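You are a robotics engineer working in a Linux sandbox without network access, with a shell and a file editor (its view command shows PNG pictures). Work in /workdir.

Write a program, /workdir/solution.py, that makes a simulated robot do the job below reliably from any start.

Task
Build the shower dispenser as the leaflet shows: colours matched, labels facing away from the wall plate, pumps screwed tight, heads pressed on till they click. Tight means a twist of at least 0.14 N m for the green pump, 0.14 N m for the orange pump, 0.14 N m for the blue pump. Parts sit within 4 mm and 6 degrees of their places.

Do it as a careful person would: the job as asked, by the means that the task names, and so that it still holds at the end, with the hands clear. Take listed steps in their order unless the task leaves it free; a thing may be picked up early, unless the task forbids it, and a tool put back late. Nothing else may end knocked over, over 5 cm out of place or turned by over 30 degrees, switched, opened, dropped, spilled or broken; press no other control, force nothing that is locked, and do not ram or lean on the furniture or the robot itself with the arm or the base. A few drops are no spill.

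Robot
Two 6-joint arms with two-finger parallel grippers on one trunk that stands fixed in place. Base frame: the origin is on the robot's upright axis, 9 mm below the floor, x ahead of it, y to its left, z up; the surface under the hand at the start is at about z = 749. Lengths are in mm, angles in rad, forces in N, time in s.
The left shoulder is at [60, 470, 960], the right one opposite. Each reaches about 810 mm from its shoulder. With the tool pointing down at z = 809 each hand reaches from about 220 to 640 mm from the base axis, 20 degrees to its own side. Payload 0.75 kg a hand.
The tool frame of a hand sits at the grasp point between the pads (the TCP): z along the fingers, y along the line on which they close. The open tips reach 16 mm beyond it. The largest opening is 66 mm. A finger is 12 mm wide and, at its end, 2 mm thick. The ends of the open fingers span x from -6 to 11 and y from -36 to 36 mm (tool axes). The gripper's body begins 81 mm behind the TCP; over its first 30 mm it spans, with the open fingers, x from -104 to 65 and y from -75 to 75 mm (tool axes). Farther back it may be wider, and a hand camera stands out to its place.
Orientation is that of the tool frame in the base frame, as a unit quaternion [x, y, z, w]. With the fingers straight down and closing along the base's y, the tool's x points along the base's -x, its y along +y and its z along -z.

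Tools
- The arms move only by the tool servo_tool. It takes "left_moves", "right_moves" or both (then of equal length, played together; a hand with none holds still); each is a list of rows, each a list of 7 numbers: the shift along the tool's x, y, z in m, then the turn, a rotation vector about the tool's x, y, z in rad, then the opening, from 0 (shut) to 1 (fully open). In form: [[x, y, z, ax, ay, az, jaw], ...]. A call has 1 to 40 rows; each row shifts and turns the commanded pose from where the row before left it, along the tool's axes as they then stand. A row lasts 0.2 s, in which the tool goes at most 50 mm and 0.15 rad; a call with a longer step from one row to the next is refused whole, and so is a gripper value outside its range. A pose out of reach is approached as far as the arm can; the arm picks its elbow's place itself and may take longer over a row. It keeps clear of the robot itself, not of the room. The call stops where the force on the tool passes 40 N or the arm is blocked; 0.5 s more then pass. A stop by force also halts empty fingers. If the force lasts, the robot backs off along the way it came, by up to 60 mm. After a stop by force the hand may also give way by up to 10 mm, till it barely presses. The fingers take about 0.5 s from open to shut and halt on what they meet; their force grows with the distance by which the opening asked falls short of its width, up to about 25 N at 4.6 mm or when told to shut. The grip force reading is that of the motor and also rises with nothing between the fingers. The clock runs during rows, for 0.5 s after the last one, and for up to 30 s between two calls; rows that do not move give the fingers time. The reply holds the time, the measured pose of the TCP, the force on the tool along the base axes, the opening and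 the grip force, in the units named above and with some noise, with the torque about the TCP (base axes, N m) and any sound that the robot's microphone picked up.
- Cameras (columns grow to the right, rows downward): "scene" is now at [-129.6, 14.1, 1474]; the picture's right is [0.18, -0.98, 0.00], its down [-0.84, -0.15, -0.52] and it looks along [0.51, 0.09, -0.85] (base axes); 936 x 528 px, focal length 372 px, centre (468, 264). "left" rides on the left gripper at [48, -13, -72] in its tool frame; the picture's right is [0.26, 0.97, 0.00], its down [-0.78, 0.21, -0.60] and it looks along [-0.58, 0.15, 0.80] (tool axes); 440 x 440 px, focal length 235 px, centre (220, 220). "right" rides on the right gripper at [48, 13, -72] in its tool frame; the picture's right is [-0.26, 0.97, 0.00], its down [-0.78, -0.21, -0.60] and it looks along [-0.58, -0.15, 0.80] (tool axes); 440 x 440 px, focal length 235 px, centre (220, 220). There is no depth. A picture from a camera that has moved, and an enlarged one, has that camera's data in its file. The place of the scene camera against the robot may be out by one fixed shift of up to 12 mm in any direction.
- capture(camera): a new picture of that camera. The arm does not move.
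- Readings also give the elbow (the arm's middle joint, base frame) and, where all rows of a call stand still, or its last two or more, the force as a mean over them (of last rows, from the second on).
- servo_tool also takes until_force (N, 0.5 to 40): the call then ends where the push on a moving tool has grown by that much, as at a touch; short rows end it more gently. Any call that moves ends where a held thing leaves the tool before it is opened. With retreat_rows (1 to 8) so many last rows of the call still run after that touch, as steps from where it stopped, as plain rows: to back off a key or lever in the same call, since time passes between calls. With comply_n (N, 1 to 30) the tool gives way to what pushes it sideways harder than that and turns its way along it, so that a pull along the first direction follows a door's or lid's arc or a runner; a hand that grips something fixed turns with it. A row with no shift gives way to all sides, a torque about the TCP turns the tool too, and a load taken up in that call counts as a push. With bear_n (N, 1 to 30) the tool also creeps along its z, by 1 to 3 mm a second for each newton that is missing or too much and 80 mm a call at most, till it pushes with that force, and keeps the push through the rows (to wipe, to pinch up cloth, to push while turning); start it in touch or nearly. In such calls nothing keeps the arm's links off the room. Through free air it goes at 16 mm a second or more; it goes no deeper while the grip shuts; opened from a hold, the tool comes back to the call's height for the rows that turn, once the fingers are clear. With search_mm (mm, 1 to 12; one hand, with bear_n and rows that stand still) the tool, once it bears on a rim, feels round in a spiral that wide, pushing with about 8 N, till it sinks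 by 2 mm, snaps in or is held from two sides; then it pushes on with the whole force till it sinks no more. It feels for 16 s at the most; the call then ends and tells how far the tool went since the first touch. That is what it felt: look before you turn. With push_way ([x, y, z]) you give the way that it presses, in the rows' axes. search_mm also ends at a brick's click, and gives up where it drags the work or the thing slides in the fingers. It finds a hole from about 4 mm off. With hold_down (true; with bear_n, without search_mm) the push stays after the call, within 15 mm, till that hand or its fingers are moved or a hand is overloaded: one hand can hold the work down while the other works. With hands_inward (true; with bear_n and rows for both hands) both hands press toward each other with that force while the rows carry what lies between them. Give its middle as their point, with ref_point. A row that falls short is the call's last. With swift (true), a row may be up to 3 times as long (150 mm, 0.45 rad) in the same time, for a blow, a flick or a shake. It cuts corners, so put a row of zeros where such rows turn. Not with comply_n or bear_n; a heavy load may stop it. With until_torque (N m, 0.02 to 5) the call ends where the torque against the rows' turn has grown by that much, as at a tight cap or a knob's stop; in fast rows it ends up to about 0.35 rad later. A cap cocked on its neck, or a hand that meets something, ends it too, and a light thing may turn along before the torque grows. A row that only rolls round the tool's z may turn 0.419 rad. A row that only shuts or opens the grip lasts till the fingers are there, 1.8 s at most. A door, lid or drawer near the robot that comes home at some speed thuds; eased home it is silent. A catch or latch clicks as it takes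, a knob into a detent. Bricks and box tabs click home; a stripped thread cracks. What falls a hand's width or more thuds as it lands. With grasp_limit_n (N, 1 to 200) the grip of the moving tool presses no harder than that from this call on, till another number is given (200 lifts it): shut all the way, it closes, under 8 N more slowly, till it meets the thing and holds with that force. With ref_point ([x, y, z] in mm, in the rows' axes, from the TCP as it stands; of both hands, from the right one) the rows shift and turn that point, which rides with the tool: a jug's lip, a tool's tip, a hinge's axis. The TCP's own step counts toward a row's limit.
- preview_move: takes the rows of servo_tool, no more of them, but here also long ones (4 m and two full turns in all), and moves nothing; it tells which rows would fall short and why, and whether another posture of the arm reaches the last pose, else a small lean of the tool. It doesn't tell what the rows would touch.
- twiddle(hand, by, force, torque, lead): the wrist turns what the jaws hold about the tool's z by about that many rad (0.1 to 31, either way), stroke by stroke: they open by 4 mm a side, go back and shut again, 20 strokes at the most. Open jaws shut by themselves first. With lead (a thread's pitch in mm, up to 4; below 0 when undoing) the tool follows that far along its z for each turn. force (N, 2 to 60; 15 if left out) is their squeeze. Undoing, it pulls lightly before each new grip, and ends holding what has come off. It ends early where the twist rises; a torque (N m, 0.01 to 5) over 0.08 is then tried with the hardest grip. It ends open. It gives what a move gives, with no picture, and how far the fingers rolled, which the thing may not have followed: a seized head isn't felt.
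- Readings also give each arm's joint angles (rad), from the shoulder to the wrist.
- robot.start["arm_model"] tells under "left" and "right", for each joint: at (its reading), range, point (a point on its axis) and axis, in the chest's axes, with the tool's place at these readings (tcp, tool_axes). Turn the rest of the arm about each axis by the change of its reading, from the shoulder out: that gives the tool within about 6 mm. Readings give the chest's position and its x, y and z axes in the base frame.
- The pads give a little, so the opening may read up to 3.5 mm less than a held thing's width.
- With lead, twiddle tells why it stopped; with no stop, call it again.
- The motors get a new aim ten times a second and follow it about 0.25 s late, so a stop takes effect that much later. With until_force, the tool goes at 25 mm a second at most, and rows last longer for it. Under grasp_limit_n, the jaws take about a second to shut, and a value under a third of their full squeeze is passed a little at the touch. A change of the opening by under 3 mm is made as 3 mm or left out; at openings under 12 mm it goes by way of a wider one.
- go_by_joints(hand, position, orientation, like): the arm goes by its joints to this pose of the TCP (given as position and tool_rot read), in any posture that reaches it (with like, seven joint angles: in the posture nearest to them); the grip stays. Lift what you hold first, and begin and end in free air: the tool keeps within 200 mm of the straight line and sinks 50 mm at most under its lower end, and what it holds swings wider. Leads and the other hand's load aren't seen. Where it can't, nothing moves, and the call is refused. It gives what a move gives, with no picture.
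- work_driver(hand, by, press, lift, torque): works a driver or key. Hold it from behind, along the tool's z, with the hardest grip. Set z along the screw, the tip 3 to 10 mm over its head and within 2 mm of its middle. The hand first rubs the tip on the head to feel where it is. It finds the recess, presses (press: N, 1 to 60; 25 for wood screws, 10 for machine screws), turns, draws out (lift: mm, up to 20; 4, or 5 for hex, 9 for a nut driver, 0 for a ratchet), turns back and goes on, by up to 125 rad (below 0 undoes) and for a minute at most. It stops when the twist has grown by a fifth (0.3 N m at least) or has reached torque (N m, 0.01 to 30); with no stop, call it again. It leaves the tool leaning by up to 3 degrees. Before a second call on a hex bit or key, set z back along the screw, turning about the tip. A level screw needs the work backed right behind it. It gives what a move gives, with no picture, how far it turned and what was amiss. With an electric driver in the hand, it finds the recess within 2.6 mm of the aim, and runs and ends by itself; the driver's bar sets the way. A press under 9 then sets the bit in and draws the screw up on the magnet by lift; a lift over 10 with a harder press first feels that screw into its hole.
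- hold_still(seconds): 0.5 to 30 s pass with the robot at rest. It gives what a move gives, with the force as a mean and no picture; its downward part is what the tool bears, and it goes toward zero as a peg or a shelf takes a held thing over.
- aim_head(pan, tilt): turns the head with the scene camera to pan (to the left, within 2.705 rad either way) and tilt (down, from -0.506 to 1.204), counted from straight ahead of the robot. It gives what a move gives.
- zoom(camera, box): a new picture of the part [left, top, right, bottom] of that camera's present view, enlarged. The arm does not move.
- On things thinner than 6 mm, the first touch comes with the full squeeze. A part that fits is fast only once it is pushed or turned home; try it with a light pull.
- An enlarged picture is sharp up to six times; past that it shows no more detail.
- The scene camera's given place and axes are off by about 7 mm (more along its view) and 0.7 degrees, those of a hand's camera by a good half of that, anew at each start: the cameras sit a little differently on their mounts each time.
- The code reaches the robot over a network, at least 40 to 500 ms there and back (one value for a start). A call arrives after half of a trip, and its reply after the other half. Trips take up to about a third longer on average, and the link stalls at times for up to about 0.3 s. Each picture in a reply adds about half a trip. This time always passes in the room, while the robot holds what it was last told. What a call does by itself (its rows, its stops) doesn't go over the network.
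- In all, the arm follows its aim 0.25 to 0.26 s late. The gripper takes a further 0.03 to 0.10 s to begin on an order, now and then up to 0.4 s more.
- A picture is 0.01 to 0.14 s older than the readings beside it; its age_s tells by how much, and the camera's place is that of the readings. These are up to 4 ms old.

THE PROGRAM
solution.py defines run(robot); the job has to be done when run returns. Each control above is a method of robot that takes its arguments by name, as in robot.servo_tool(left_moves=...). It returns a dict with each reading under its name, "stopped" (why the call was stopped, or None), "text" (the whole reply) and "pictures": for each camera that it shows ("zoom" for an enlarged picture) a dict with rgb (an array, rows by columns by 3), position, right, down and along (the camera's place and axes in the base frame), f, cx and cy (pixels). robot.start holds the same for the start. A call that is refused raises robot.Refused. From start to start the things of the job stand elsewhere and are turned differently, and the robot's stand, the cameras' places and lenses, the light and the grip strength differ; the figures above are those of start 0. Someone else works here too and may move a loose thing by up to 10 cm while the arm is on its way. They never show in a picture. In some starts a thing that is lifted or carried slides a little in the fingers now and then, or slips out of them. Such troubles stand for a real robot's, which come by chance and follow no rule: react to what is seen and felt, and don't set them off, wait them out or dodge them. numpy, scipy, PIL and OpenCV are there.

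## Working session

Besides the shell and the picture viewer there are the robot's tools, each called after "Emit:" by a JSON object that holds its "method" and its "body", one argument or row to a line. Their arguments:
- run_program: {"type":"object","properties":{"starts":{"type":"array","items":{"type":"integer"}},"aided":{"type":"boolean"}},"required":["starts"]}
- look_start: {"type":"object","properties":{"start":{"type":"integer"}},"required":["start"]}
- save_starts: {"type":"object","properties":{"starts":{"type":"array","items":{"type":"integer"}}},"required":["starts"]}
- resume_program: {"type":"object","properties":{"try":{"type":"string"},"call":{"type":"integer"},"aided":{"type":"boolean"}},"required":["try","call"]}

Start 0 reads:
t: 0.0
left_position: [268.5, 107.5, 1076.4]
left_tool_rot: [0.002, 1.0, 0.007, -0.004]
left_ft_force: [0.7, -0.1, -0.6]
left_wrist_torque: [0.02, 0.01, -0.01]
left_opening: 66.0
left_gripper_force: 0.1
left_joint angles: [1.049, 0.22, 0.0, 1.23, 0.0, 1.709, 1.045]
left_elbow: [121.9, 363.2, 1240.0]
right_position: [391.4, -141.1, 971.3]
right_tool_rot: [-0.002, 1.0, -0.006, -0.007]
right_ft_force: [0.0, -0.7, -0.5]
right_wrist_torque: [0.0, -0.01, -0.03]
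right_opening: 66.0
right_gripper_force: 0.0
right_joint angles: [0.782, 0.407, 0.0, 1.3, 0.002, 1.452, 0.777]
right_elbow: [183.0, -348.2, 1212.0]
chest position: [0.0, -0.0, 960.0]
chest axes: [[1.0, -0.0005, 0.0], [0.0005, 1.0, 0.0], [0.0, 0.0, 1.0]]
head pan, tilt: [0.18, 1.023]
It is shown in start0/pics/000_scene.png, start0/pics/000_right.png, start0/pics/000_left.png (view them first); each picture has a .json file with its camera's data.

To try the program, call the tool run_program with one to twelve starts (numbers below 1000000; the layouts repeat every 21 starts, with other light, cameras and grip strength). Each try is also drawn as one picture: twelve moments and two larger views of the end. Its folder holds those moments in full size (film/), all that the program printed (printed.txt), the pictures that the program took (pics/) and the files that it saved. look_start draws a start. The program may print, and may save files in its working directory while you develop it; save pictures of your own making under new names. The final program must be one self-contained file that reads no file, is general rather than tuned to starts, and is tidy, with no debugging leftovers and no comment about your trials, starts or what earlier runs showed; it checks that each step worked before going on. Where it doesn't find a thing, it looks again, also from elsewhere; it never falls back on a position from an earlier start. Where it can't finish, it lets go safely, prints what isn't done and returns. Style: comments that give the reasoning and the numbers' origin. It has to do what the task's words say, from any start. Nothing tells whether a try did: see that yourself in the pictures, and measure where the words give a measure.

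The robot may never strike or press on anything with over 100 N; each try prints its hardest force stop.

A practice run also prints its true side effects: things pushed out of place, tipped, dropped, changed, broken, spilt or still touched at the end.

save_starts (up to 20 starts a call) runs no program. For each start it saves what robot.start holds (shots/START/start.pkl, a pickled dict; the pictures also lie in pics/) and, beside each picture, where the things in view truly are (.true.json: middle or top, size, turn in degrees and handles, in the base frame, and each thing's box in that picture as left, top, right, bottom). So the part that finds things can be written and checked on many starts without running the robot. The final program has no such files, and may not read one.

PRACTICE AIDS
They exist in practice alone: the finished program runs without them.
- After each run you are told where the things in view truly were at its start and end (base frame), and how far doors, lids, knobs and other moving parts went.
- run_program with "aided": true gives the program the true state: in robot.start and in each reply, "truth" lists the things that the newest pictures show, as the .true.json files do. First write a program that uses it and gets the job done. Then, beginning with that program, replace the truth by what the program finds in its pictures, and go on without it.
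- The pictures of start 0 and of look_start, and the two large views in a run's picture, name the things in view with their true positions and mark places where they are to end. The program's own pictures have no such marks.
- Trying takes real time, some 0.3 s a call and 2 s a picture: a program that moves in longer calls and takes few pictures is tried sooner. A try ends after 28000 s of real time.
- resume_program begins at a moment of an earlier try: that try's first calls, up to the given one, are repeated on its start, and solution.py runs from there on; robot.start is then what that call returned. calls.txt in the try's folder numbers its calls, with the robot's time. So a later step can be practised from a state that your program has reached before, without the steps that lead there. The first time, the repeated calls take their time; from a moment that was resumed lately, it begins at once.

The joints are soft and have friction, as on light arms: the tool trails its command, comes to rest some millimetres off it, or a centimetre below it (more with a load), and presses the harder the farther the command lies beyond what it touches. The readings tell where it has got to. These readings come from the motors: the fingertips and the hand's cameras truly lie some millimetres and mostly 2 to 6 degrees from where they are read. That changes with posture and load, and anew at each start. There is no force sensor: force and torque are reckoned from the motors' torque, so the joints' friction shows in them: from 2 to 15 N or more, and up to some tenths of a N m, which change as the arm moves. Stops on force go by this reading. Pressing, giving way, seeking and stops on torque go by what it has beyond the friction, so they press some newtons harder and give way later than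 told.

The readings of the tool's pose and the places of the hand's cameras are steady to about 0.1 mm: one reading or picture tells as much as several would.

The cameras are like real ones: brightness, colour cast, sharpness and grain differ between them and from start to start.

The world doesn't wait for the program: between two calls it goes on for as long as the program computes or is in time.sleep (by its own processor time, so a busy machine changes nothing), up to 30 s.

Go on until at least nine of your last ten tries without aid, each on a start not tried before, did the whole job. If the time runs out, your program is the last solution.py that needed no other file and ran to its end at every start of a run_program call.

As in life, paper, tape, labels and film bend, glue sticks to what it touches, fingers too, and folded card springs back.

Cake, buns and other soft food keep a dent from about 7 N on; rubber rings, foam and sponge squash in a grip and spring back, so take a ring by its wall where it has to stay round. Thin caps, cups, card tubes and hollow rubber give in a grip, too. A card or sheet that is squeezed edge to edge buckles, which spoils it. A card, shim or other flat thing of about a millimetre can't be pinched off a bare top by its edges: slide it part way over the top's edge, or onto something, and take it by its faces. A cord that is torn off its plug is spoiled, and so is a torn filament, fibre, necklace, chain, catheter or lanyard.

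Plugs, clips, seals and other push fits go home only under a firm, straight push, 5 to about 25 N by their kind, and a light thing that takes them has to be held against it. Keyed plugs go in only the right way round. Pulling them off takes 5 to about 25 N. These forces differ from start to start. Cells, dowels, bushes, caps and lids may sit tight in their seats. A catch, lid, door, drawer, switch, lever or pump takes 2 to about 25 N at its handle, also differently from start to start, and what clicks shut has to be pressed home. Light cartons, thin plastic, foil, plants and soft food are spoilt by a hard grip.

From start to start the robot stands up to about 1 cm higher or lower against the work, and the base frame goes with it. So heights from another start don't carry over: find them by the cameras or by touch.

```bash
cd /workdir && ls -laR . | head -50 && cat start0/pics/*.json; nproc; free -g; python3 -V
```

```text
.:
total 16
drwxr-xr-x  4 agent agent 4096 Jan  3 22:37 .
drwxr-xr-x 22 root  root  4096 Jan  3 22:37 ..
drwxr-xr-x  2 agent agent 4096 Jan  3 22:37 pics
drwxr-xr-x  3 agent agent 4096 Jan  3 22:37 start0

./pics:
total 8
drwxr-xr-x 2 agent agent 4096 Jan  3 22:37 .
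drwxr-xr-x 4 agent agent 4096 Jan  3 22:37 ..

./start0:
total 12
drwxr-xr-x 3 agent agent 4096 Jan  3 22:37 .
drwxr-xr-x 4 agent agent 4096 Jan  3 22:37 ..
drwxr-xr-x 2 agent agent 4096 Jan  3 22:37 pics

./start0/pics:
total 1224
drwxr-xr-x 2 agent agent   4096 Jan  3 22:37 .
drwxr-xr-x 3 agent agent   4096 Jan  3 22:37 ..
-rw-r--r-- 1 agent agent    195 Jan  1  1970 000_left.json
-rw-r--r-- 1 agent agent 264168 Jan  1  1970 000_left.png
-rw-r--r-- 1 agent agent    199 Jan  1  1970 000_right.json
-rw-r--r-- 1 agent agent 267879 Jan  1  1970 000_right.png
-rw-r--r-- 1 agent agent    195 Jan  1  1970 000_scene.json
-rw-r--r-- 1 agent agent 694470 Jan  1  1970 000_scene.png
{"position": [222.0, 94.3, 1149.3], "right": [-0.2515, 0.9677, 0.0168], "down": [0.7816, 0.1929, 0.5931], "along": [0.5708, 0.1623, -0.8049], "f": 235.2, "cx": 220.0, "cy": 220.0, "age_s": 0.036}{"position": [344.7, -127.0, 1043.8], "right": [0.2528, 0.9673, -0.0147], "down": [0.7845, -0.1962, 0.5883], "along": [0.5662, -0.1603, -0.8086], "f": 235.2, "cx": 220.0, "cy": 220.0, "age_s": 0.044}{"position": [-129.6, 14.1, 1474.0], "right": [0.1783, -0.984, 0.0], "down": [-0.8401, -0.1522, -0.5206], "along": [0.5123, 0.0928, -0.8538], "f": 371.5, "cx": 468.0, "cy": 264.0, "age_s": 0.033}2
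               total        used        free      shared  buff/cache   available
Mem:               3           0           3           0           0           3
Swap:              0           0           0
Python 3.13.15
```

View /workdir/start0/pics/000_scene.png

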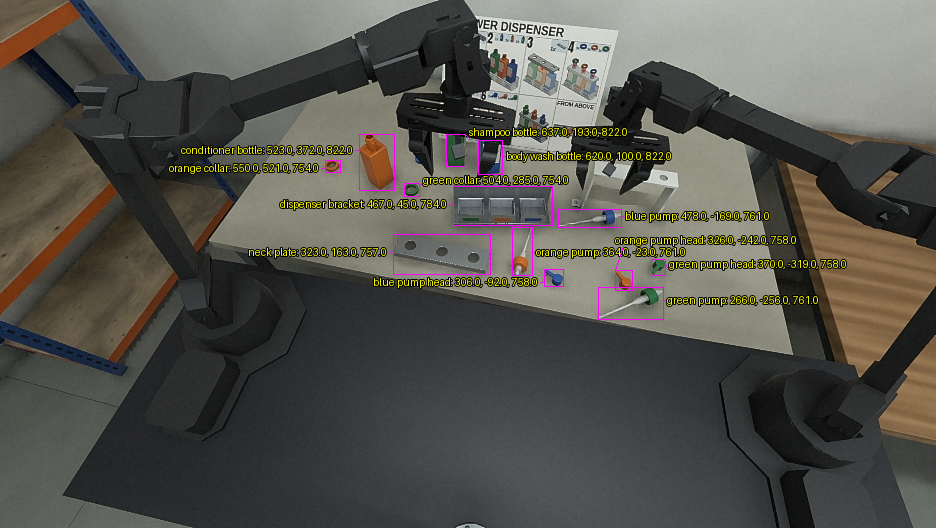

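View /workdir/start0/pics/000_right.png

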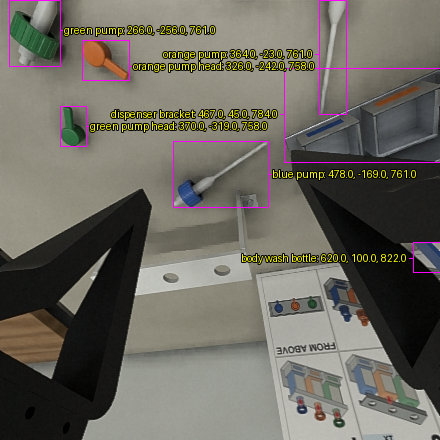

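View /workdir/start0/pics/000_left.png

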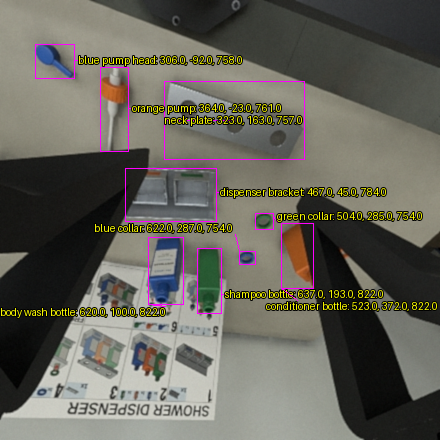

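Emit:
{"method": "save_starts", "body": {
  "starts": [0,1,2,3,4,5,6,7,8,9,10,11,12,13,14,15,16,17,18,19]
}}

```text
shots/0: start.pkl, pics/000_scene.true.json, pics/000_right.true.json, pics/000_left.true.json
shots/1: start.pkl, pics/000_scene.true.json, pics/000_right.true.json, pics/000_left.true.json
shots/2: start.pkl, pics/000_scene.true.json, pics/000_right.true.json, pics/000_left.true.json
shots/3: start.pkl, pics/000_scene.true.json, pics/000_right.true.json, pics/000_left.true.json
shots/4: start.pkl, pics/000_scene.true.json, pics/000_right.true.json, pics/000_left.true.json
shots/5: start.pkl, pics/000_scene.true.json, pics/000_right.true.json, pics/000_left.true.json
shots/6: start.pkl, pics/000_scene.true.json, pics/000_right.true.json, pics/000_left.true.json
shots/7: start.pkl, pics/000_scene.true.json, pics/000_right.true.json, pics/000_left.true.json
shots/8: start.pkl, pics/000_scene.true.json, pics/000_right.true.json, pics/000_left.true.json
shots/9: start.pkl, pics/000_scene.true.json, pics/000_right.true.json, pics/000_left.true.json
shots/10: start.pkl, pics/000_scene.true.json, pics/000_right.true.json, pics/000_left.true.json
shots/11: start.pkl, pics/000_scene.true.json, pics/000_right.true.json, pics/000_left.true.json
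shots/12: start.pkl, pics/000_scene.true.json, pics/000_right.true.json, pics/000_left.true.json
shots/13: start.pkl, pics/000_scene.true.json, pics/000_right.true.json, pics/000_left.true.json
shots/14: start.pkl, pics/000_scene.true.json, pics/000_right.true.json, pics/000_left.true.json
shots/15: start.pkl, pics/000_scene.true.json, pics/000_right.true.json, pics/000_left.true.json
shots/16: start.pkl, pics/000_scene.true.json, pics/000_right.true.json, pics/000_left.true.json
shots/17: start.pkl, pics/000_scene.true.json, pics/000_right.true.json, pics/000_left.true.json
shots/18: start.pkl, pics/000_scene.true.json, pics/000_right.true.json, pics/000_left.true.json
shots/19: start.pkl, pics/000_scene.true.json, pics/000_right.true.json, pics/000_left.true.json
```

Emit:
{"method": "look_start", "body": {
  "start": 1
}}

```text
t: 0.0
left_position: [398.4, 121.6, 963.5]
left_tool_rot: [0.002, 1.0, 0.006, -0.004]
left_ft_force: [0.0, 0.4, 0.0]
left_wrist_torque: [-0.01, 0.0, 0.01]
left_opening: 66.0
left_gripper_force: 0.1
left_joint angles: [0.801, 0.478, 0.0, 1.211, -0.002, 1.468, 0.796]
left_elbow: [192.9, 333.0, 1199.0]
right_position: [392.1, -213.7, 995.9]
right_tool_rot: [-0.003, 1.0, -0.005, -0.005]
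right_ft_force: [0.1, -0.5, -0.3]
right_wrist_torque: [-0.02, 0.06, 0.0]
right_opening: 66.0
right_gripper_force: 0.0
right_joint angles: [0.658, 0.227, 0.0, 1.491, -0.002, 1.442, 0.653]
right_elbow: [159.0, -393.0, 1239.0]
chest position: [-0.1, 0.1, 960.0]
chest axes: [[1.0, 0.0003, 0.0], [-0.0003, 1.0, 0.0], [0.0, 0.0, 1.0]]
head pan, tilt: [0.017, 0.81]
pictures: runs/002_start1/pics/000_scene.png, runs/002_start1/pics/000_right.png, runs/002_start1/pics/000_left.png
```

```bash
cd /workdir && python3 -c "
import json,pickle
for c in ['scene','right','left']:
    d=json.load(open(f'shots/0/pics/000_{c}.true.json'))
    print(c, type(d))
    for t in (d if isinstance(d,list) else d.items()): print(t)
s=pickle.load(open('shots/0/start.pkl','rb'))
for k,v in s.items():
    if k!='pictures': print(k,':',v)
print({k:(v if k!='rgb' else v.shape) for k,v in s['pictures']['scene'].items()})
"; pip list 2>/dev/null
```

```text
scene <class 'dict'>
('time_s', 0.0)
('things', [{'name': 'dispenser bracket', 'centre': [467.0, 45.0, 784.0], 'size': [236.0, 64.0, 70.0], 'yaw': -80.0, 'tilt': 0, 'foot_top_z': [749.0, 819.0], 'box': [453, 186, 552, 225]}, {'name': 'shampoo bottle', 'centre': [637.0, 193.0, 822.0], 'size': [52.0, 46.0, 145.0], 'yaw': 9.0, 'tilt': 0, 'foot_top_z': [749.0, 894.0], 'box': [446, 134, 465, 166]}, {'name': 'green collar', 'centre': [504.0, 285.0, 754.0], 'size': [38.0, 36.0, 9.0], 'yaw': -119.0, 'tilt': 0, 'foot_top_z': [749.0, 758.0], 'box': [404, 183, 419, 196]}, {'name': 'conditioner bottle', 'centre': [523.0, 372.0, 822.0], 'size': [52.0, 46.0, 145.0], 'yaw': 148.0, 'tilt': 0, 'foot_top_z': [749.0, 894.0], 'box': [359, 134, 394, 190]}, {'name': 'orange collar', 'centre': [550.0, 521.0, 754.0], 'size': [38.0, 36.0, 9.0], 'yaw': 156.0, 'tilt': 0, 'foot_top_z':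 [749.0, 758.0], 'box': [325, 160, 340, 172]}, {'name': 'body wash bottle', 'centre': [620.0, 100.0, 822.0], 'size': [52.0, 46.0, 145.0], 'yaw': -71.0, 'tilt': 0, 'foot_top_z': [749.0, 894.0], 'box': [478, 140, 502, 174]}, {'name': 'blue collar', 'centre': [622.0, 287.0, 754.0], 'size': [38.0, 36.0, 9.0], 'yaw': -38.0, 'tilt': 0, 'foot_top_z': [749.0, 758.0]}, {'name': 'neck plate', 'centre': [323.0, 163.0, 757.0], 'size': [216.0, 54.0, 16.0], 'yaw': -93.0, 'tilt': 0, 'foot_top_z': [749.0, 765.0], 'box': [393, 234, 490, 274]}, {'name': 'green pump', 'centre': [266.0, -256.0, 761.0], 'size': [34.0, 34.0, 151.0], 'yaw': -169.0, 'tilt': 83, 'foot_top_z': [730.0, 791.0], 'box': [598, 287, 663, 319]}, {'name': 'green pump head', 'centre': [370.0, -319.0, 758.0], 'size': [22.0, 45.0, 18.0], 'yaw': -121.0, 'tilt': 0, 'foot_top_z': [749.0, 767.0], 'box': [651, 259, 665, 275]}, {'name': 'orange pump', 'centre': [364.0, -23.0, 761.0], 'size': [34.0, 34.0, 151.0], 'yaw': -8.0, 'tilt': 82, 'foot_top_z': [734.0, 788.0], 'box': [512, 227, 532, 275]}, {'name': 'orange pump head', 'centre': [326.0, -242.0, 758.0], 'size': [22.0, 45.0, 18.0], 'yaw': 128.0, 'tilt': 0, 'foot_top_z': [749.0, 767.0], 'box': [615, 270, 632, 290]}, {'name': 'blue pump', 'centre': [478.0, -169.0, 761.0], 'size': [34.0, 34.0, 151.0], 'yaw': 177.0, 'tilt': 83, 'foot_top_z': [730.0, 791.0], 'box': [558, 209, 621, 227]}, {'name': 'blue pump head', 'centre': [306.0, -92.0, 758.0], 'size': [22.0, 45.0, 18.0], 'yaw': 150.0, 'tilt': 0, 'foot_top_z': [749.0, 767.0], 'box': [544, 269, 563, 286]}])
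right <class 'dict'>
('time_s', 0.0)
('things', [{'name': 'dispenser bracket', 'centre': [467.0, 45.0, 784.0], 'size': [236.0, 64.0, 70.0], 'yaw': -80.0, 'tilt': 0, 'foot_top_z': [749.0, 819.0], 'box': [284, 68, 440, 162]}, {'name': 'shampoo bottle', 'centre': [637.0, 193.0, 822.0], 'size': [52.0, 46.0, 145.0], 'yaw': 9.0, 'tilt': 0, 'foot_top_z': [749.0, 894.0]}, {'name': 'green collar', 'centre': [504.0, 285.0, 754.0], 'size': [38.0, 36.0, 9.0], 'yaw': -119.0, 'tilt': 0, 'foot_top_z': [749.0, 758.0]}, {'name': 'conditioner bottle', 'centre': [523.0, 372.0, 822.0], 'size': [52.0, 46.0, 145.0], 'yaw': 148.0, 'tilt': 0, 'foot_top_z': [749.0, 894.0]}, {'name': 'orange collar', 'centre': [550.0, 521.0, 754.0], 'size': [38.0, 36.0, 9.0], 'yaw': 156.0, 'tilt': 0, 'foot_top_z': [749.0, 758.0]}, {'name': 'body wash bottle', 'centre': [620.0, 100.0, 822.0], 'size': [52.0, 46.0, 145.0], 'yaw': -71.0, 'tilt': 0, 'foot_top_z': [749.0, 894.0], 'box': [413, 242, 440, 272]}, {'name': 'blue collar', 'centre': [622.0, 287.0, 754.0], 'size': [38.0, 36.0, 9.0], 'yaw': -38.0, 'tilt': 0, 'foot_top_z': [749.0, 758.0]}, {'name': 'neck plate', 'centre': [323.0, 163.0, 757.0], 'size': [216.0, 54.0, 16.0], 'yaw': -93.0, 'tilt': 0, 'foot_top_z': [749.0, 765.0]}, {'name': 'green pump', 'centre': [266.0, -256.0, 761.0], 'size': [34.0, 34.0, 151.0], 'yaw': -169.0, 'tilt': 83, 'foot_top_z': [730.0, 791.0], 'box': [9, 0, 60, 66]}, {'name': 'green pump head', 'centre': [370.0, -319.0, 758.0], 'size': [22.0, 45.0, 18.0], 'yaw': -121.0, 'tilt': 0, 'foot_top_z': [749.0, 767.0], 'box': [60, 106, 86, 146]}, {'name': 'orange pump', 'centre': [364.0, -23.0, 761.0], 'size': [34.0, 34.0, 151.0], 'yaw': -8.0, 'tilt': 82, 'foot_top_z': [734.0, 788.0], 'box': [319, 0, 346, 114]}, {'name': 'orange pump head', 'centre':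 [326.0, -242.0, 758.0], 'size': [22.0, 45.0, 18.0], 'yaw': 128.0, 'tilt': 0, 'foot_top_z': [749.0, 767.0], 'box': [82, 40, 129, 80]}, {'name': 'blue pump', 'centre': [478.0, -169.0, 761.0], 'size': [34.0, 34.0, 151.0], 'yaw': 177.0, 'tilt': 83, 'foot_top_z': [730.0, 791.0], 'box': [173, 141, 268, 207]}, {'name': 'blue pump head', 'centre': [306.0, -92.0, 758.0], 'size': [22.0, 45.0, 18.0], 'yaw': 150.0, 'tilt': 0, 'foot_top_z': [749.0, 767.0]}])
left <class 'dict'>
('time_s', 0.0)
('things', [{'name': 'dispenser bracket', 'centre': [467.0, 45.0, 784.0], 'size': [236.0, 64.0, 70.0], 'yaw': -80.0, 'tilt': 0, 'foot_top_z': [749.0, 819.0], 'box': [125, 168, 216, 221]}, {'name': 'shampoo bottle', 'centre': [637.0, 193.0, 822.0], 'size': [52.0, 46.0, 145.0], 'yaw': 9.0, 'tilt': 0, 'foot_top_z': [749.0, 894.0], 'box': [197, 248, 221, 313]}, {'name': 'green collar', 'centre': [504.0, 285.0, 754.0], 'size': [38.0, 36.0, 9.0], 'yaw': -119.0, 'tilt': 0, 'foot_top_z': [749.0, 758.0], 'box': [255, 213, 273, 229]}, {'name': 'conditioner bottle', 'centre': [523.0, 372.0, 822.0], 'size': [52.0, 46.0, 145.0], 'yaw': 148.0, 'tilt': 0, 'foot_top_z': [749.0, 894.0], 'box': [281, 223, 313, 288]}, {'name': 'orange collar', 'centre': [550.0, 521.0, 754.0], 'size': [38.0, 36.0, 9.0], 'yaw': 156.0, 'tilt': 0, 'foot_top_z': [749.0, 758.0]}, {'name': 'body wash bottle', 'centre': [620.0, 100.0, 822.0], 'size': [52.0, 46.0, 145.0], 'yaw': -71.0, 'tilt': 0, 'foot_top_z': [749.0, 894.0], 'box': [148, 237, 183, 304]}, {'name': 'blue collar', 'centre': [622.0, 287.0, 754.0], 'size': [38.0, 36.0, 9.0], 'yaw': -38.0, 'tilt': 0, 'foot_top_z': [749.0, 758.0], 'box': [239, 251, 255, 264]}, {'name': 'neck plate', 'centre': [323.0, 163.0, 757.0], 'size': [216.0, 54.0, 16.0], 'yaw': -93.0, 'tilt': 0, 'foot_top_z':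 [749.0, 765.0], 'box': [164, 81, 304, 159]}, {'name': 'green pump', 'centre': [266.0, -256.0, 761.0], 'size': [34.0, 34.0, 151.0], 'yaw': -169.0, 'tilt': 83, 'foot_top_z': [730.0, 791.0]}, {'name': 'green pump head', 'centre': [370.0, -319.0, 758.0], 'size': [22.0, 45.0, 18.0], 'yaw': -121.0, 'tilt': 0, 'foot_top_z': [749.0, 767.0]}, {'name': 'orange pump', 'centre': [364.0, -23.0, 761.0], 'size': [34.0, 34.0, 151.0], 'yaw': -8.0, 'tilt': 82, 'foot_top_z': [734.0, 788.0], 'box': [100, 67, 128, 151]}, {'name': 'orange pump head', 'centre': [326.0, -242.0, 758.0], 'size': [22.0, 45.0, 18.0], 'yaw': 128.0, 'tilt': 0, 'foot_top_z': [749.0, 767.0]}, {'name': 'blue pump', 'centre': [478.0, -169.0, 761.0], 'size': [34.0, 34.0, 151.0], 'yaw': 177.0, 'tilt': 83, 'foot_top_z': [730.0, 791.0]}, {'name': 'blue pump head', 'centre': [306.0, -92.0, 758.0], 'size': [22.0, 45.0, 18.0], 'yaw': 150.0, 'tilt': 0, 'foot_top_z': [749.0, 767.0], 'box': [35, 44, 74, 78]}])
stopped : None
text : t: 0.0
left_position: [268.5, 107.5, 1076.4]
left_tool_rot: [0.002, 1.0, 0.007, -0.004]
left_ft_force: [0.7, -0.1, -0.6]
left_wrist_torque: [0.02, 0.01, -0.01]
left_opening: 66.0
left_gripper_force: 0.1
left_joint angles: [1.049, 0.22, 0.0, 1.23, 0.0, 1.709, 1.045]
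left_elbow: [121.9, 363.2, 1240.0]
right_position: [391.4, -141.1, 971.3]
right_tool_rot: [-0.002, 1.0, -0.006, -0.007]
right_ft_force: [0.0, -0.7, -0.5]
right_wrist_torque: [0.0, -0.01, -0.03]
right_opening: 66.0
right_gripper_force: 0.0
right_joint angles: [0.782, 0.407, 0.0, 1.3, 0.002, 1.452, 0.777]
right_elbow: [183.0, -348.2, 1212.0]
chest position: [0.0, -0.0, 960.0]
chest axes: [[1.0, -0.0005, 0.0], [0.0005, 1.0, 0.0], [0.0, 0.0, 1.0]]
head pan, tilt: [0.18, 1.023]
t : 0.0
left_position : [268.5, 107.5, 1076.4]
left_tool_rot : [0.002, 1.0, 0.007, -0.004]
left_ft_force : [0.7, -0.1, -0.6]
left_wrist_torque : [0.02, 0.01, -0.01]
left_opening : 66.0
left_gripper_force : 0.1
left_joint angles : [1.049, 0.22, 0.0, 1.23, 0.0, 1.709, 1.045]
left_elbow : [121.9, 363.2, 1240.0]
right_position : [391.4, -141.1, 971.3]
right_tool_rot : [-0.002, 1.0, -0.006, -0.007]
right_ft_force : [0.0, -0.7, -0.5]
right_wrist_torque : [0.0, -0.01, -0.03]
right_opening : 66.0
right_gripper_force : 0.0
right_joint angles : [0.782, 0.407, 0.0, 1.3, 0.002, 1.452, 0.777]
right_elbow : [183.0, -348.2, 1212.0]
chest position : [0.0, -0.0, 960.0]
chest axes : [[1.0, -0.0005, 0.0], [0.0005, 1.0, 0.0], [0.0, 0.0, 1.0]]
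head pan, tilt : [0.18, 1.023]
arm_model : {'left': {'at': [1.04877, 0.21921, 0.0, 1.23028, 0.0, 1.7085, 1.04475], 'range': [[-3.05433, 3.05433], [-1.81514, 1.22173], [0.0, 0.0], [0.03491, 3.10669], [-3.05433, 3.05433], [-1.8326, 2.19911], [-3.05433, 3.05433]], 'point': [[60.0, 470.0, -48.0], [60.0, 470.0, 0.0], [60.0, 470.0, 0.0], [121.5, 363.0, 279.9], [220.5, 191.0, 304.1], [270.0, 104.9, 316.2], [269.1, 106.4, 211.4]], 'axis': [[0.0, 0.0, -1.0], [0.8668, 0.4986, 0.0], [0.0, 0.0, 0.0], [0.8668, 0.4986, 0.0], [-0.4949, 0.8605, -0.121], [0.8668, 0.4986, 0.0], [0.0082, -0.0143, 0.9999]], 'slides': [False, False, False, False, False, False, False], 'tcp': [268.4, 107.8, 116.4], 'tool_axes': [[-1.0, 0.0032, 0.0075], [0.0033, 0.9999, 0.0142], [-0.0074, 0.0143, -0.9999]]}, 'right': {'at': [0.78173, 0.40719, 0.0, 1.30027, 0.00105, 1.45281, 0.77667], 'range': [[-3.05433, 3.05433], [-1.81514, 1.22173], [0.0, 0.0], [0.03491, 3.10669], [-3.05433, 3.05433], [-1.8326, 2.19911], [-3.05433, 3.05433]], 'point': [[60.0, -470.0, -48.1], [60.0, -470.0, 0.0], [60.0, -470.0, 0.0], [183.1, -347.8, 251.9], [323.7, -208.2, 224.6], [394.0, -138.4, 211.0], [392.6, -139.7, 106.3]], 'axis': [[0.0, 0.0, 1.0], [-0.7046, 0.7096, 0.0], [0.0, 0.0, 0.0], [-0.7046, 0.7096, 0.0], [0.703, 0.698, -0.1363], [-0.7045, 0.7097, 0.001], [-0.0139, -0.0124, -0.9998]], 'slides': [False, False, False, False, False, False, False], 'tcp': [391.3, -140.8, 11.3], 'tool_axes': [[-0.9999, -0.0042, 0.0132], [-0.0043, 0.9999, -0.0123], [-0.0131, -0.0124, -0.9998]]}}
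{'position': array([-129.6,   14.1, 1474. ]), 'right': array([ 0.1783, -0.984 ,  0.    ]), 'down': array([-0.8401, -0.1522, -0.5206]), 'along': array([ 0.5123,  0.0928, -0.8538]), 'f': 371.5, 'cx': 468.0, 'cy': 264.0, 'age_s': 0.033, 'rgb': (528, 936, 3)}
```

View /workdir/runs/002_start1/pics/000_scene.png

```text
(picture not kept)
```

```bash
cd /workdir && cat > layouts.py <<'E'
import json,pickle
import numpy as np
for s in range(20):
    T={}
    for c in ['scene','right','left']:
        for t in json.load(open(f'shots/{s}/pics/000_{c}.true.json'))['things']: T[t['name']]=t
    st=pickle.load(open(f'shots/{s}/start.pkl','rb'))
    print(s, st['head pan, tilt'], st['pictures']['scene']['position'], st['pictures']['scene']['f'],st['pictures']['left']['f'], 'z',T['dispenser bracket']['foot_top_z'][0])
    print('   ',' | '.join(f"{''.join(w[0] for w in n.split())} {t['centre'][0]:.0f},{t['centre'][1]:.0f},{t['yaw']:.0f}"+(f" t{t['tilt']}" if t['tilt'] else '') for n,t in T.items()))
E
python3 layouts.py
python3 -c "
import pickle,numpy as np
from PIL import Image
ims=[pickle.load(open(f'shots/{s}/start.pkl','rb'))['pictures']['scene']['rgb'] for s in range(2,10)]
Image.fromarray(np.vstack([np.hstack(ims[i:i+2]) for i in range(0,8,2)])).save('pics/m.png')
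"
cat > solution.py <<'E'
import numpy as np
def run(robot):
    s=robot.start
    for h,sg in (('left',1),('right',-1)):
        r=robot.go_by_joints(hand=h,position=[250,sg*640,1080],orientation=[0,1,0,0])
        print(r['text'])
    r=robot.aim_head(pan=0,tilt=0.8)
    print(r['text'])
    r=robot.capture(camera='scene')
    print(r['text'])
    for box in ([440,100,640,250],[450,110,545,175],[535,110,630,175],[450,170,545,235],[535,170,630,235],[280,200,480,320],[460,210,690,300],[280,300,500,390],[500,290,720,390]):
        r=robot.zoom(camera='scene',box=box)
        print(r['text'], r['pictures']['zoom']['rgb'].shape, {k:v for k,v in r['pictures']['zoom'].items() if k!='rgb'})
E
```

```text
0 [0.18, 1.023] [-129.6   14.1 1474. ] 371.5 235.2 z 749.0
    db 467,45,-80 | sb 637,193,9 | gc 504,285,-119 | cb 523,372,148 | oc 550,521,156 | bwb 620,100,-71 | bc 622,287,-38 | np 323,163,-93 | gp 266,-256,-169 t83 | gph 370,-319,-121 | op 364,-23,-8 t82 | oph 326,-242,128 | bp 478,-169,177 t83 | bph 306,-92,150
1 [0.017, 0.81] [-113.     1.5 1492.4] 417.1 235.2 z 741.0
    db 586,-101,116 | sb 566,360,-20 | gc 632,240,-168 | cb 548,80,163 | oc 399,301,-175 | bwb 451,124,-92 | bc 309,330,23 | np 304,81,-86 | gp 375,-308,152 t83 | gph 465,-212,-39 | op 365,-185,-89 t82 | oph 455,-275,73 | bp 330,-366,133 t83 | bph 406,-26,151 | dl 789,-147,-88
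2 [-0.045, 0.777] [-111.1   -4.4 1495.5] 358.0 235.2 z 738.0
    db 583,32,-101 | sb 419,307,-10 | gc 247,452,160 | cb 541,396,35 | oc 322,119,164 | bwb 585,225,30 | bc 481,104,-23 | np 449,-84,-108 | gp 395,-123,79 t78 | gph 424,230,155 | op 398,-247,16 t82 | oph 604,-178,-12 | bp 592,-312,97 t82 | bph 402,-356,12
3 [0.007, 0.887] [-1.1800e+02  6.0000e-01  1.4854e+03] 338.3 235.2 z 739.0
    db 416,90,-82 | sb 302,292,-64 | gc 220,137,170 | cb 327,478,151 | oc 211,297,-116 | bwb 562,160,51 | bc 489,379,140 | np 298,-2,-104 | gp 462,-454,178 t83 | gph 375,-193,-145 | op 242,-93,77 t82 | oph 627,-61,90 | bp 290,-104,-151 t94 | bph 399,-306,-169
4 [-0.464, 1.047] [-138.3  -34.4 1472.1] 372.0 235.2 z 745.0
    db 475,-60,1 | sb 317,155,-155 | gc 505,-179,-7 | cb 406,153,103 | oc 566,38,-86 | bwb 372,57,-108 | bc 493,267,118 | np 367,-225,-129 | gp 411,-592,-169 t83 | gph 323,-520,158 | op 511,-194,-27 t82 | oph 566,-404,65 | bp 320,-536,-69 t94 | bph 501,-245,112 | dl 737,-159,-88
5 [0.07, 0.855] [-116.1    6.3 1488.2] 337.1 235.2 z 732.0
    db 400,127,148 | sb 582,125,141 | gc 598,265,-168 | cb 569,468,-14 | oc 309,450,-38 | bwb 387,565,-153 | bc 388,306,55 | np 420,-124,10 | gp 538,-438,157 t83 | gph 417,-381,25 | op 383,-166,-112 t91 | oph 360,-16,97 | bp 483,-402,126 t82 | bph 554,-336,120
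6 [0.113, 1.033] [-129.6    8.8 1473.2] 390.5 235.2 z 745.0
    db 432,-138,84 | sb 619,394,81 | gc 396,253,-141 | cb 300,318,-113 | oc 571,150,139 | bwb 539,53,176 | bc 527,-74,174 | np 292,74,85 | gp 344,-174,137 t83 | gph 385,-324,13 | op 459,-463,-47 t83 | oph 407,-461,91 | bp 633,-337,157 t82 | bph 383,68,95
7 [-0.372, 0.949] [-128.3  -30.7 1479.9] 318.1 235.2 z 736.0
    db 450,-45,-89 | sb 508,161,-53 | gc 423,128,-14 | cb 483,272,104 | bwb 584,-87,-90 | bc 354,245,107 | np 308,49,91 | gp 577,-371,-133 t82 | gph 366,-341,45 | op 304,-384,1 t82 | oph 260,-148,162 | bp 266,-69,-147 t83 | bph 581,-198,14
8 [-0.349, 1.007] [-131.7  -27.4 1475.3] 418.2 235.2 z 741.0
    db 553,-83,104 | sb 593,234,-6 | gc 412,137,-20 | cb 341,225,-8 | oc 418,335,-57 | bwb 558,89,-165 | bc 646,385,-7 | np 333,-12,113 | gph 532,-278,-99 | op 326,-256,-58 t82 | oph 390,-544,-32 | bp 385,-378,-175 t82 | bph 554,-521,70
9 [-0.164, 1.04] [-130.8  -12.7 1472.6] 433.3 235.2 z 742.0
    db 505,-20,180 | sb 561,394,97 | gc 388,54,-160 | cb 333,325,124 | oc 606,146,-30 | bwb 519,181,-1 | bc 556,247,4 | np 287,123,95 | gp 454,-568,29 t82 | gph 441,-213,-25 | op 280,-170,-156 t82 | oph 311,-511,-38 | bp 304,-394,177 t83 | bph 424,-418,-16 | dl 786,-24,-87
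10 [-0.382, 0.84] [-121.5  -34.4 1489.7] 343.0 235.2 z 739.0
    db 521,-9,95 | sb 400,151,-11 | gc 317,305,167 | cb 349,54,67 | oc 574,252,-3 | bwb 428,-76,161 | bc 445,238,145 | np 328,-253,-172 | gp 386,-411,162 t83 | gph 295,-367,145 | op 306,-542,-81 t82 | oph 422,-595,-94 | bp 590,-264,127 t83 | dl 765,-98,-87
11 [-0.124, 0.791] [-112.5  -11.7 1494.3] 325.5 235.2 z 734.0
    db 462,2,166 | sb 575,156,62 | gc 450,404,-26 | cb 620,275,-9 | oc 450,280,-116 | bwb 397,189,-67 | bc 342,282,-44 | np 276,30,-96 | gp 553,-484,-141 t83 | gph 418,-479,164 | op 391,-222,139 t83 | oph 444,-230,-86 | bp 358,-229,118 t83 | bph 566,-134,18
12 [-0.141, 0.916] [-121.   -12.3 1482.8] 367.5 235.2 z 748.0
    db 394,-108,67 | sb 391,265,-160 | gc 272,-9,-71 | cb 517,200,155 | oc 601,355,-54 | bwb 431,358,133 | bc 632,267,5 | np 555,-110,82 | gp 516,-198,169 t92 | gph 574,-412,117 | op 316,-469,144 t83 | oph 284,-128,-87 | bp 271,-178,-179 t83 | bph 264,-217,139 t24
13 [-0.099, 0.888] [-118.6   -8.8 1485.2] 401.0 235.2 z 731.0
    db 552,-339,-96 | sb 597,-40,37 | gc 481,-92,-70 | cb 371,232,115 | oc 614,55,-22 | bwb 699,185,-17 | bc 522,362,71 | np 388,-39,-95 | gp 303,-410,-66 t83 | gph 265,-400,-152 | op 383,-256,-68 t82 | oph 651,-455,-126 | bp 280,-309,19 t83 | bph 278,-246,157
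14 [-0.168, 0.824] [-115.2  -15.5 1491.1] 414.4 235.2 z 736.0
    db 549,-133,-80 | sb 712,101,-23 | gc 534,96,-74 | cb 599,262,-12 | oc 421,27,-21 | bwb 632,-78,-135 | bc 306,160,-61 | np 396,-140,-78 | gp 672,-182,-83 t82 | gph 588,-318,-153 | op 382,-196,-144 t90 | oph 479,-391,14 | bp 479,-189,15 t77 | bph 436,-293,49
15 [0.007, 0.871] [-1.1680e+02  6.0000e-01  1.4868e+03] 330.6 235.2 z 748.0
    db 482,63,85 | sb 377,192,-12 | gc 586,175,76 | cb 517,290,-49 | oc 597,45,45 | bwb 413,374,135 | bc 601,284,-140 | np 343,21,66 | gp 382,-494,171 t83 | gph 461,-231,14 | op 458,-454,-128 t83 | oph 647,-458,100 | bp 460,-266,-148 t83 | bph 696,-339,13
16 [0.183, 0.925] [-122.2   15.7 1482. ] 342.9 235.2 z 747.0
    db 576,-26,-91 | sb 625,304,147 | gc 312,368,-86 | cb 432,460,134 | oc 555,367,93 | bwb 315,505,156 | bc 312,286,-70 | np 457,182,-28 | gp 675,-310,44 t82 | gph 599,-396,-103 | op 360,-89,129 t82 | oph 491,-91,0 | bp 681,-378,-53 t83 | bph 412,-72,179
17 [-0.101, 0.888] [-118.5   -9.  1485.3] 414.0 235.2 z 736.0
    db 486,-96,-103 | sb 513,324,175 | gc 382,284,150 | cb 620,340,162 | oc 391,196,-19 | bwb 688,168,159 | bc 507,213,87 | np 400,-10,92 | gp 261,-298,174 t83 | gph 532,-208,86 | op 581,-24,59 t82 | oph 271,-470,44 | bp 267,-156,172 t83 | bph 583,-238,-3
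18 [-0.206, 0.932] [-123.   -17.5 1481.6] 342.4 235.2 z 743.0
    db 423,-58,-107 | sb 329,83,-73 | gc 595,-18,-96 | cb 628,296,107 | oc 591,62,20 | bwb 433,145,163 | bc 526,143,-122 | np 307,-107,-96 | gp 458,-574,141 t83 | gph 354,-275,78 | op 475,-119,-131 t82 | oph 287,-273,95 | bp 499,-200,17 t82 | bph 481,-387,-112
19 [-0.14, 0.808] [-113.7  -13.2 1492.6] 327.3 235.2 z 738.0
    db 410,-197,69 | sb 625,-158,-80 | gc 595,24,127 | cb 503,84,13 | oc 494,3,140 | bwb 587,-280,162 | bc 439,349,-161 | np 314,15,75 | gp 256,-190,74 t83 | gph 585,-388,-41 | op 258,-297,-121 t82 | oph 238,-468,17 | bp 357,-406,-127 t82 | bph 485,-442,-44
```

View /workdir/pics/m.png

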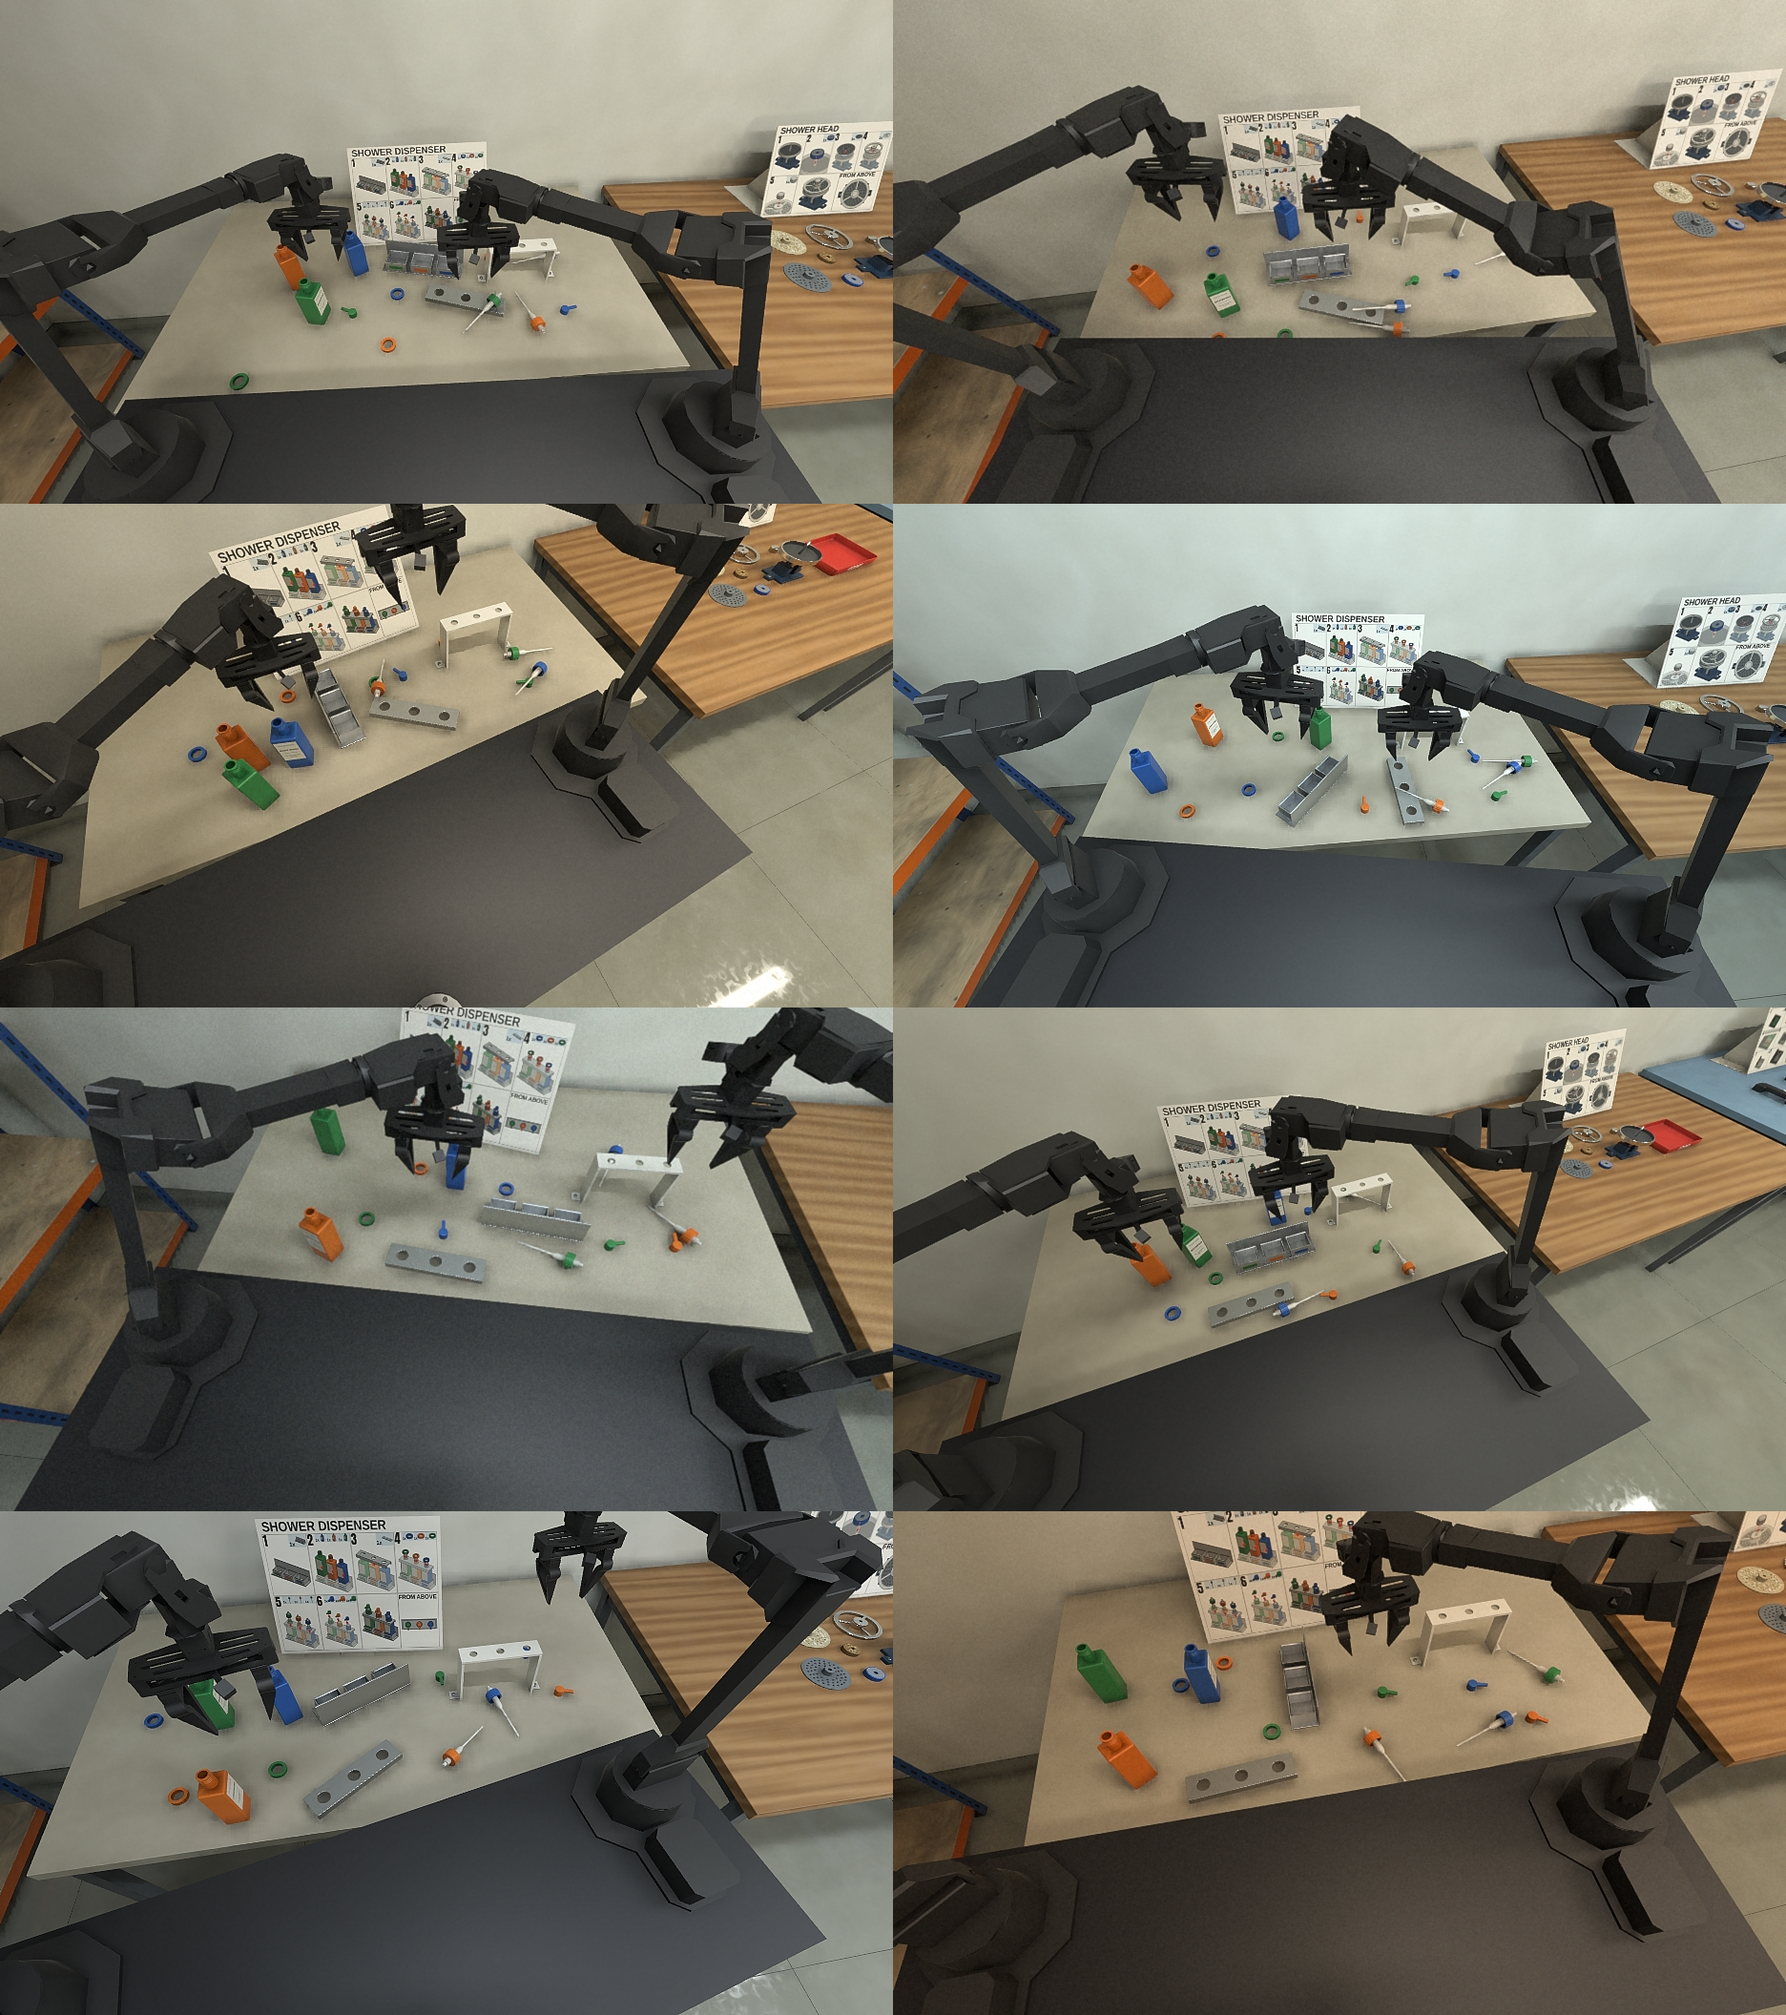

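Emit:
{"method": "run_program", "body": {
  "starts": [1],
  "aided": true
}}

```text
start 1: the program ran to its end; ended at 7 s after 13 calls; force stops 0; side effects: none; picture: runs/003_start1/film.png
truly, at the start (base frame, mm): dispenser bracket middle [586.0, -101.0, 776.0], turned 116.0 degrees; shampoo bottle middle [566.0, 360.0, 813.0], turned -20.0 degrees; green collar middle [632.0, 240.0, 745.0], turned -168.0 degrees; conditioner bottle middle [548.0, 80.0, 813.0], turned 163.0 degrees; orange collar middle [399.0, 301.0, 745.0], turned -175.0 degrees; body wash bottle middle [451.0, 124.0, 813.0], turned -92.0 degrees; blue collar middle [309.0, 330.0, 745.0], turned 23.0 degrees; neck plate middle [304.0, 81.0, 749.0], turned -86.0 degrees; green pump middle [375.0, -308.0, 752.0], turned 152.0 degrees; green pump head middle [465.0, -212.0, 750.0], turned -39.0 degrees; orange pump middle [365.0, -185.0, 753.0], turned -89.0 degrees; orange pump head middle [455.0, -275.0, 750.0], turned 73.0 degrees; blue pump middle [330.0, -366.0, 752.0], turned 133.0 degrees; blue pump head middle [406.0, -26.0, 750.0], turned 151.0 degrees; dispenser leaflet middle [789.0, -147.0, 873.0], turned -88.0 degrees
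truly, at the end (base frame, mm): dispenser bracket middle [586.0, -101.0, 776.0], turned 116.0 degrees; shampoo bottle middle [566.0, 360.0, 813.0], turned -20.0 degrees; green collar middle [632.0, 240.0, 745.0], turned -168.0 degrees; conditioner bottle middle [548.0, 80.0, 813.0], turned 163.0 degrees; orange collar middle [399.0, 301.0, 745.0], turned -175.0 degrees; body wash bottle middle [451.0, 124.0, 813.0], turned -92.0 degrees; blue collar middle [309.0, 330.0, 745.0], turned 23.0 degrees; neck plate middle [304.0, 81.0, 749.0], turned -86.0 degrees; green pump middle [375.0, -308.0, 752.0], turned 152.0 degrees; green pump head middle [465.0, -212.0, 750.0], turned -39.0 degrees; orange pump middle [365.0, -185.0, 753.0], turned -89.0 degrees; orange pump head middle [455.0, -275.0, 750.0], turned 73.0 degrees; blue pump middle [330.0, -366.0, 752.0], turned 133.0 degrees; blue pump head middle [406.0, -26.0, 750.0], turned 151.0 degrees
([-1.1230e+02, -1.0000e-01,  1.4934e+03]), 'right': array([-8.e-04, -1.e+00,  0.e+00]), 'down': array([-7.17e-01,  6.00e-04, -6.97e-01]), 'along': array([ 6.97e-01, -6.00e-04, -7.17e-01]), 'f': 3388.0, 'cx': 228.4, 'cy': 1251.0, 'age_s': 0.049}
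8.12 times; it has an f, cx and cy of its own (528, 936, 3) {'position': array([-1.1230e+02, -1.0000e-01,  1.4934e+03]), 'right': array([-8.e-04, -1.e+00,  0.e+00]), 'down': array([-7.17e-01,  6.00e-04, -6.97e-01]), 'along': array([ 6.97e-01, -6.00e-04, -7.17e-01]), 'f': 3388.0, 'cx': -462.1, 'cy': 1251.0, 'age_s': 0.049}
8.12 times; it has an f, cx and cy of its own (528, 936, 3) {'position': array([-1.1230e+02, -1.0000e-01,  1.4934e+03]), 'right': array([-8.e-04, -1.e+00,  0.e+00]), 'down': array([-7.17e-01,  6.00e-04, -6.97e-01]), 'along': array([ 6.97e-01, -6.00e-04, -7.17e-01]), 'f': 3388.0, 'cx': 228.4, 'cy': 763.6, 'age_s': 0.05}
8.12 times; it has an f, cx and cy of its own (528, 936, 3) {'position': array([-1.1230e+02, -1.0000e-01,  1.4934e+03]), 'right': array([-8.e-04, -1.e+00,  0.e+00]), 'down': array([-7.17e-01,  6.00e-04, -6.97e-01]), 'along': array([ 6.97e-01, -6.00e-04, -7.17e-01]), 'f': 3388.0, 'cx': -462.1, 'cy': 763.6, 'age_s': 0.05}
4.40 times; it has an f, cx and cy of its own (528, 936, 3) {'position': array([-1.1230e+02, -1.0000e-01,  1.4934e+03]), 'right': array([-8.e-04, -1.e+00,  0.e+00]), 'down': array([-7.17e-01,  6.00e-04, -6.97e-01]), 'along': array([ 6.97e-01, -6.00e-04, -7.17e-01]), 'f': 1835.2, 'cx': 855.2, 'cy': 281.6, 'age_s': 0.051}
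4.07 times; it has an f, cx and cy of its own (528, 936, 3) {'position': array([-1.1230e+02, -1.0000e-01,  1.4934e+03]), 'right': array([-8.e-04, -1.e+00,  0.e+00]), 'down': array([-7.17e-01,  6.00e-04, -6.97e-01]), 'along': array([ 6.97e-01, -6.00e-04, -7.17e-01]), 'f': 1697.3, 'cx': 32.6, 'cy': 300.6, 'age_s': 0.051}
4.25 times; it has an f, cx and cy of its own (528, 936, 3) {'position': array([-1.1230e+02, -1.0000e-01,  1.4934e+03]), 'right': array([-8.e-04, -1.e+00,  0.e+00]), 'down': array([-7.17e-01,  6.00e-04, -6.97e-01]), 'along': array([ 6.97e-01, -6.00e-04, -7.17e-01]), 'f': 1774.5, 'cx': 799.9, 'cy': -80.6, 'age_s': 0.051}
4.25 times; it has an f, cx and cy of its own (528, 936, 3) {'position': array([-1.1230e+02, -1.0000e-01,  1.4934e+03]), 'right': array([-8.e-04, -1.e+00,  0.e+00]), 'down': array([-7.17e-01,  6.00e-04, -6.97e-01]), 'along': array([ 6.97e-01, -6.00e-04, -7.17e-01]), 'f': 1774.5, 'cx': -136.1, 'cy': -59.3, 'age_s': 0.052}
```

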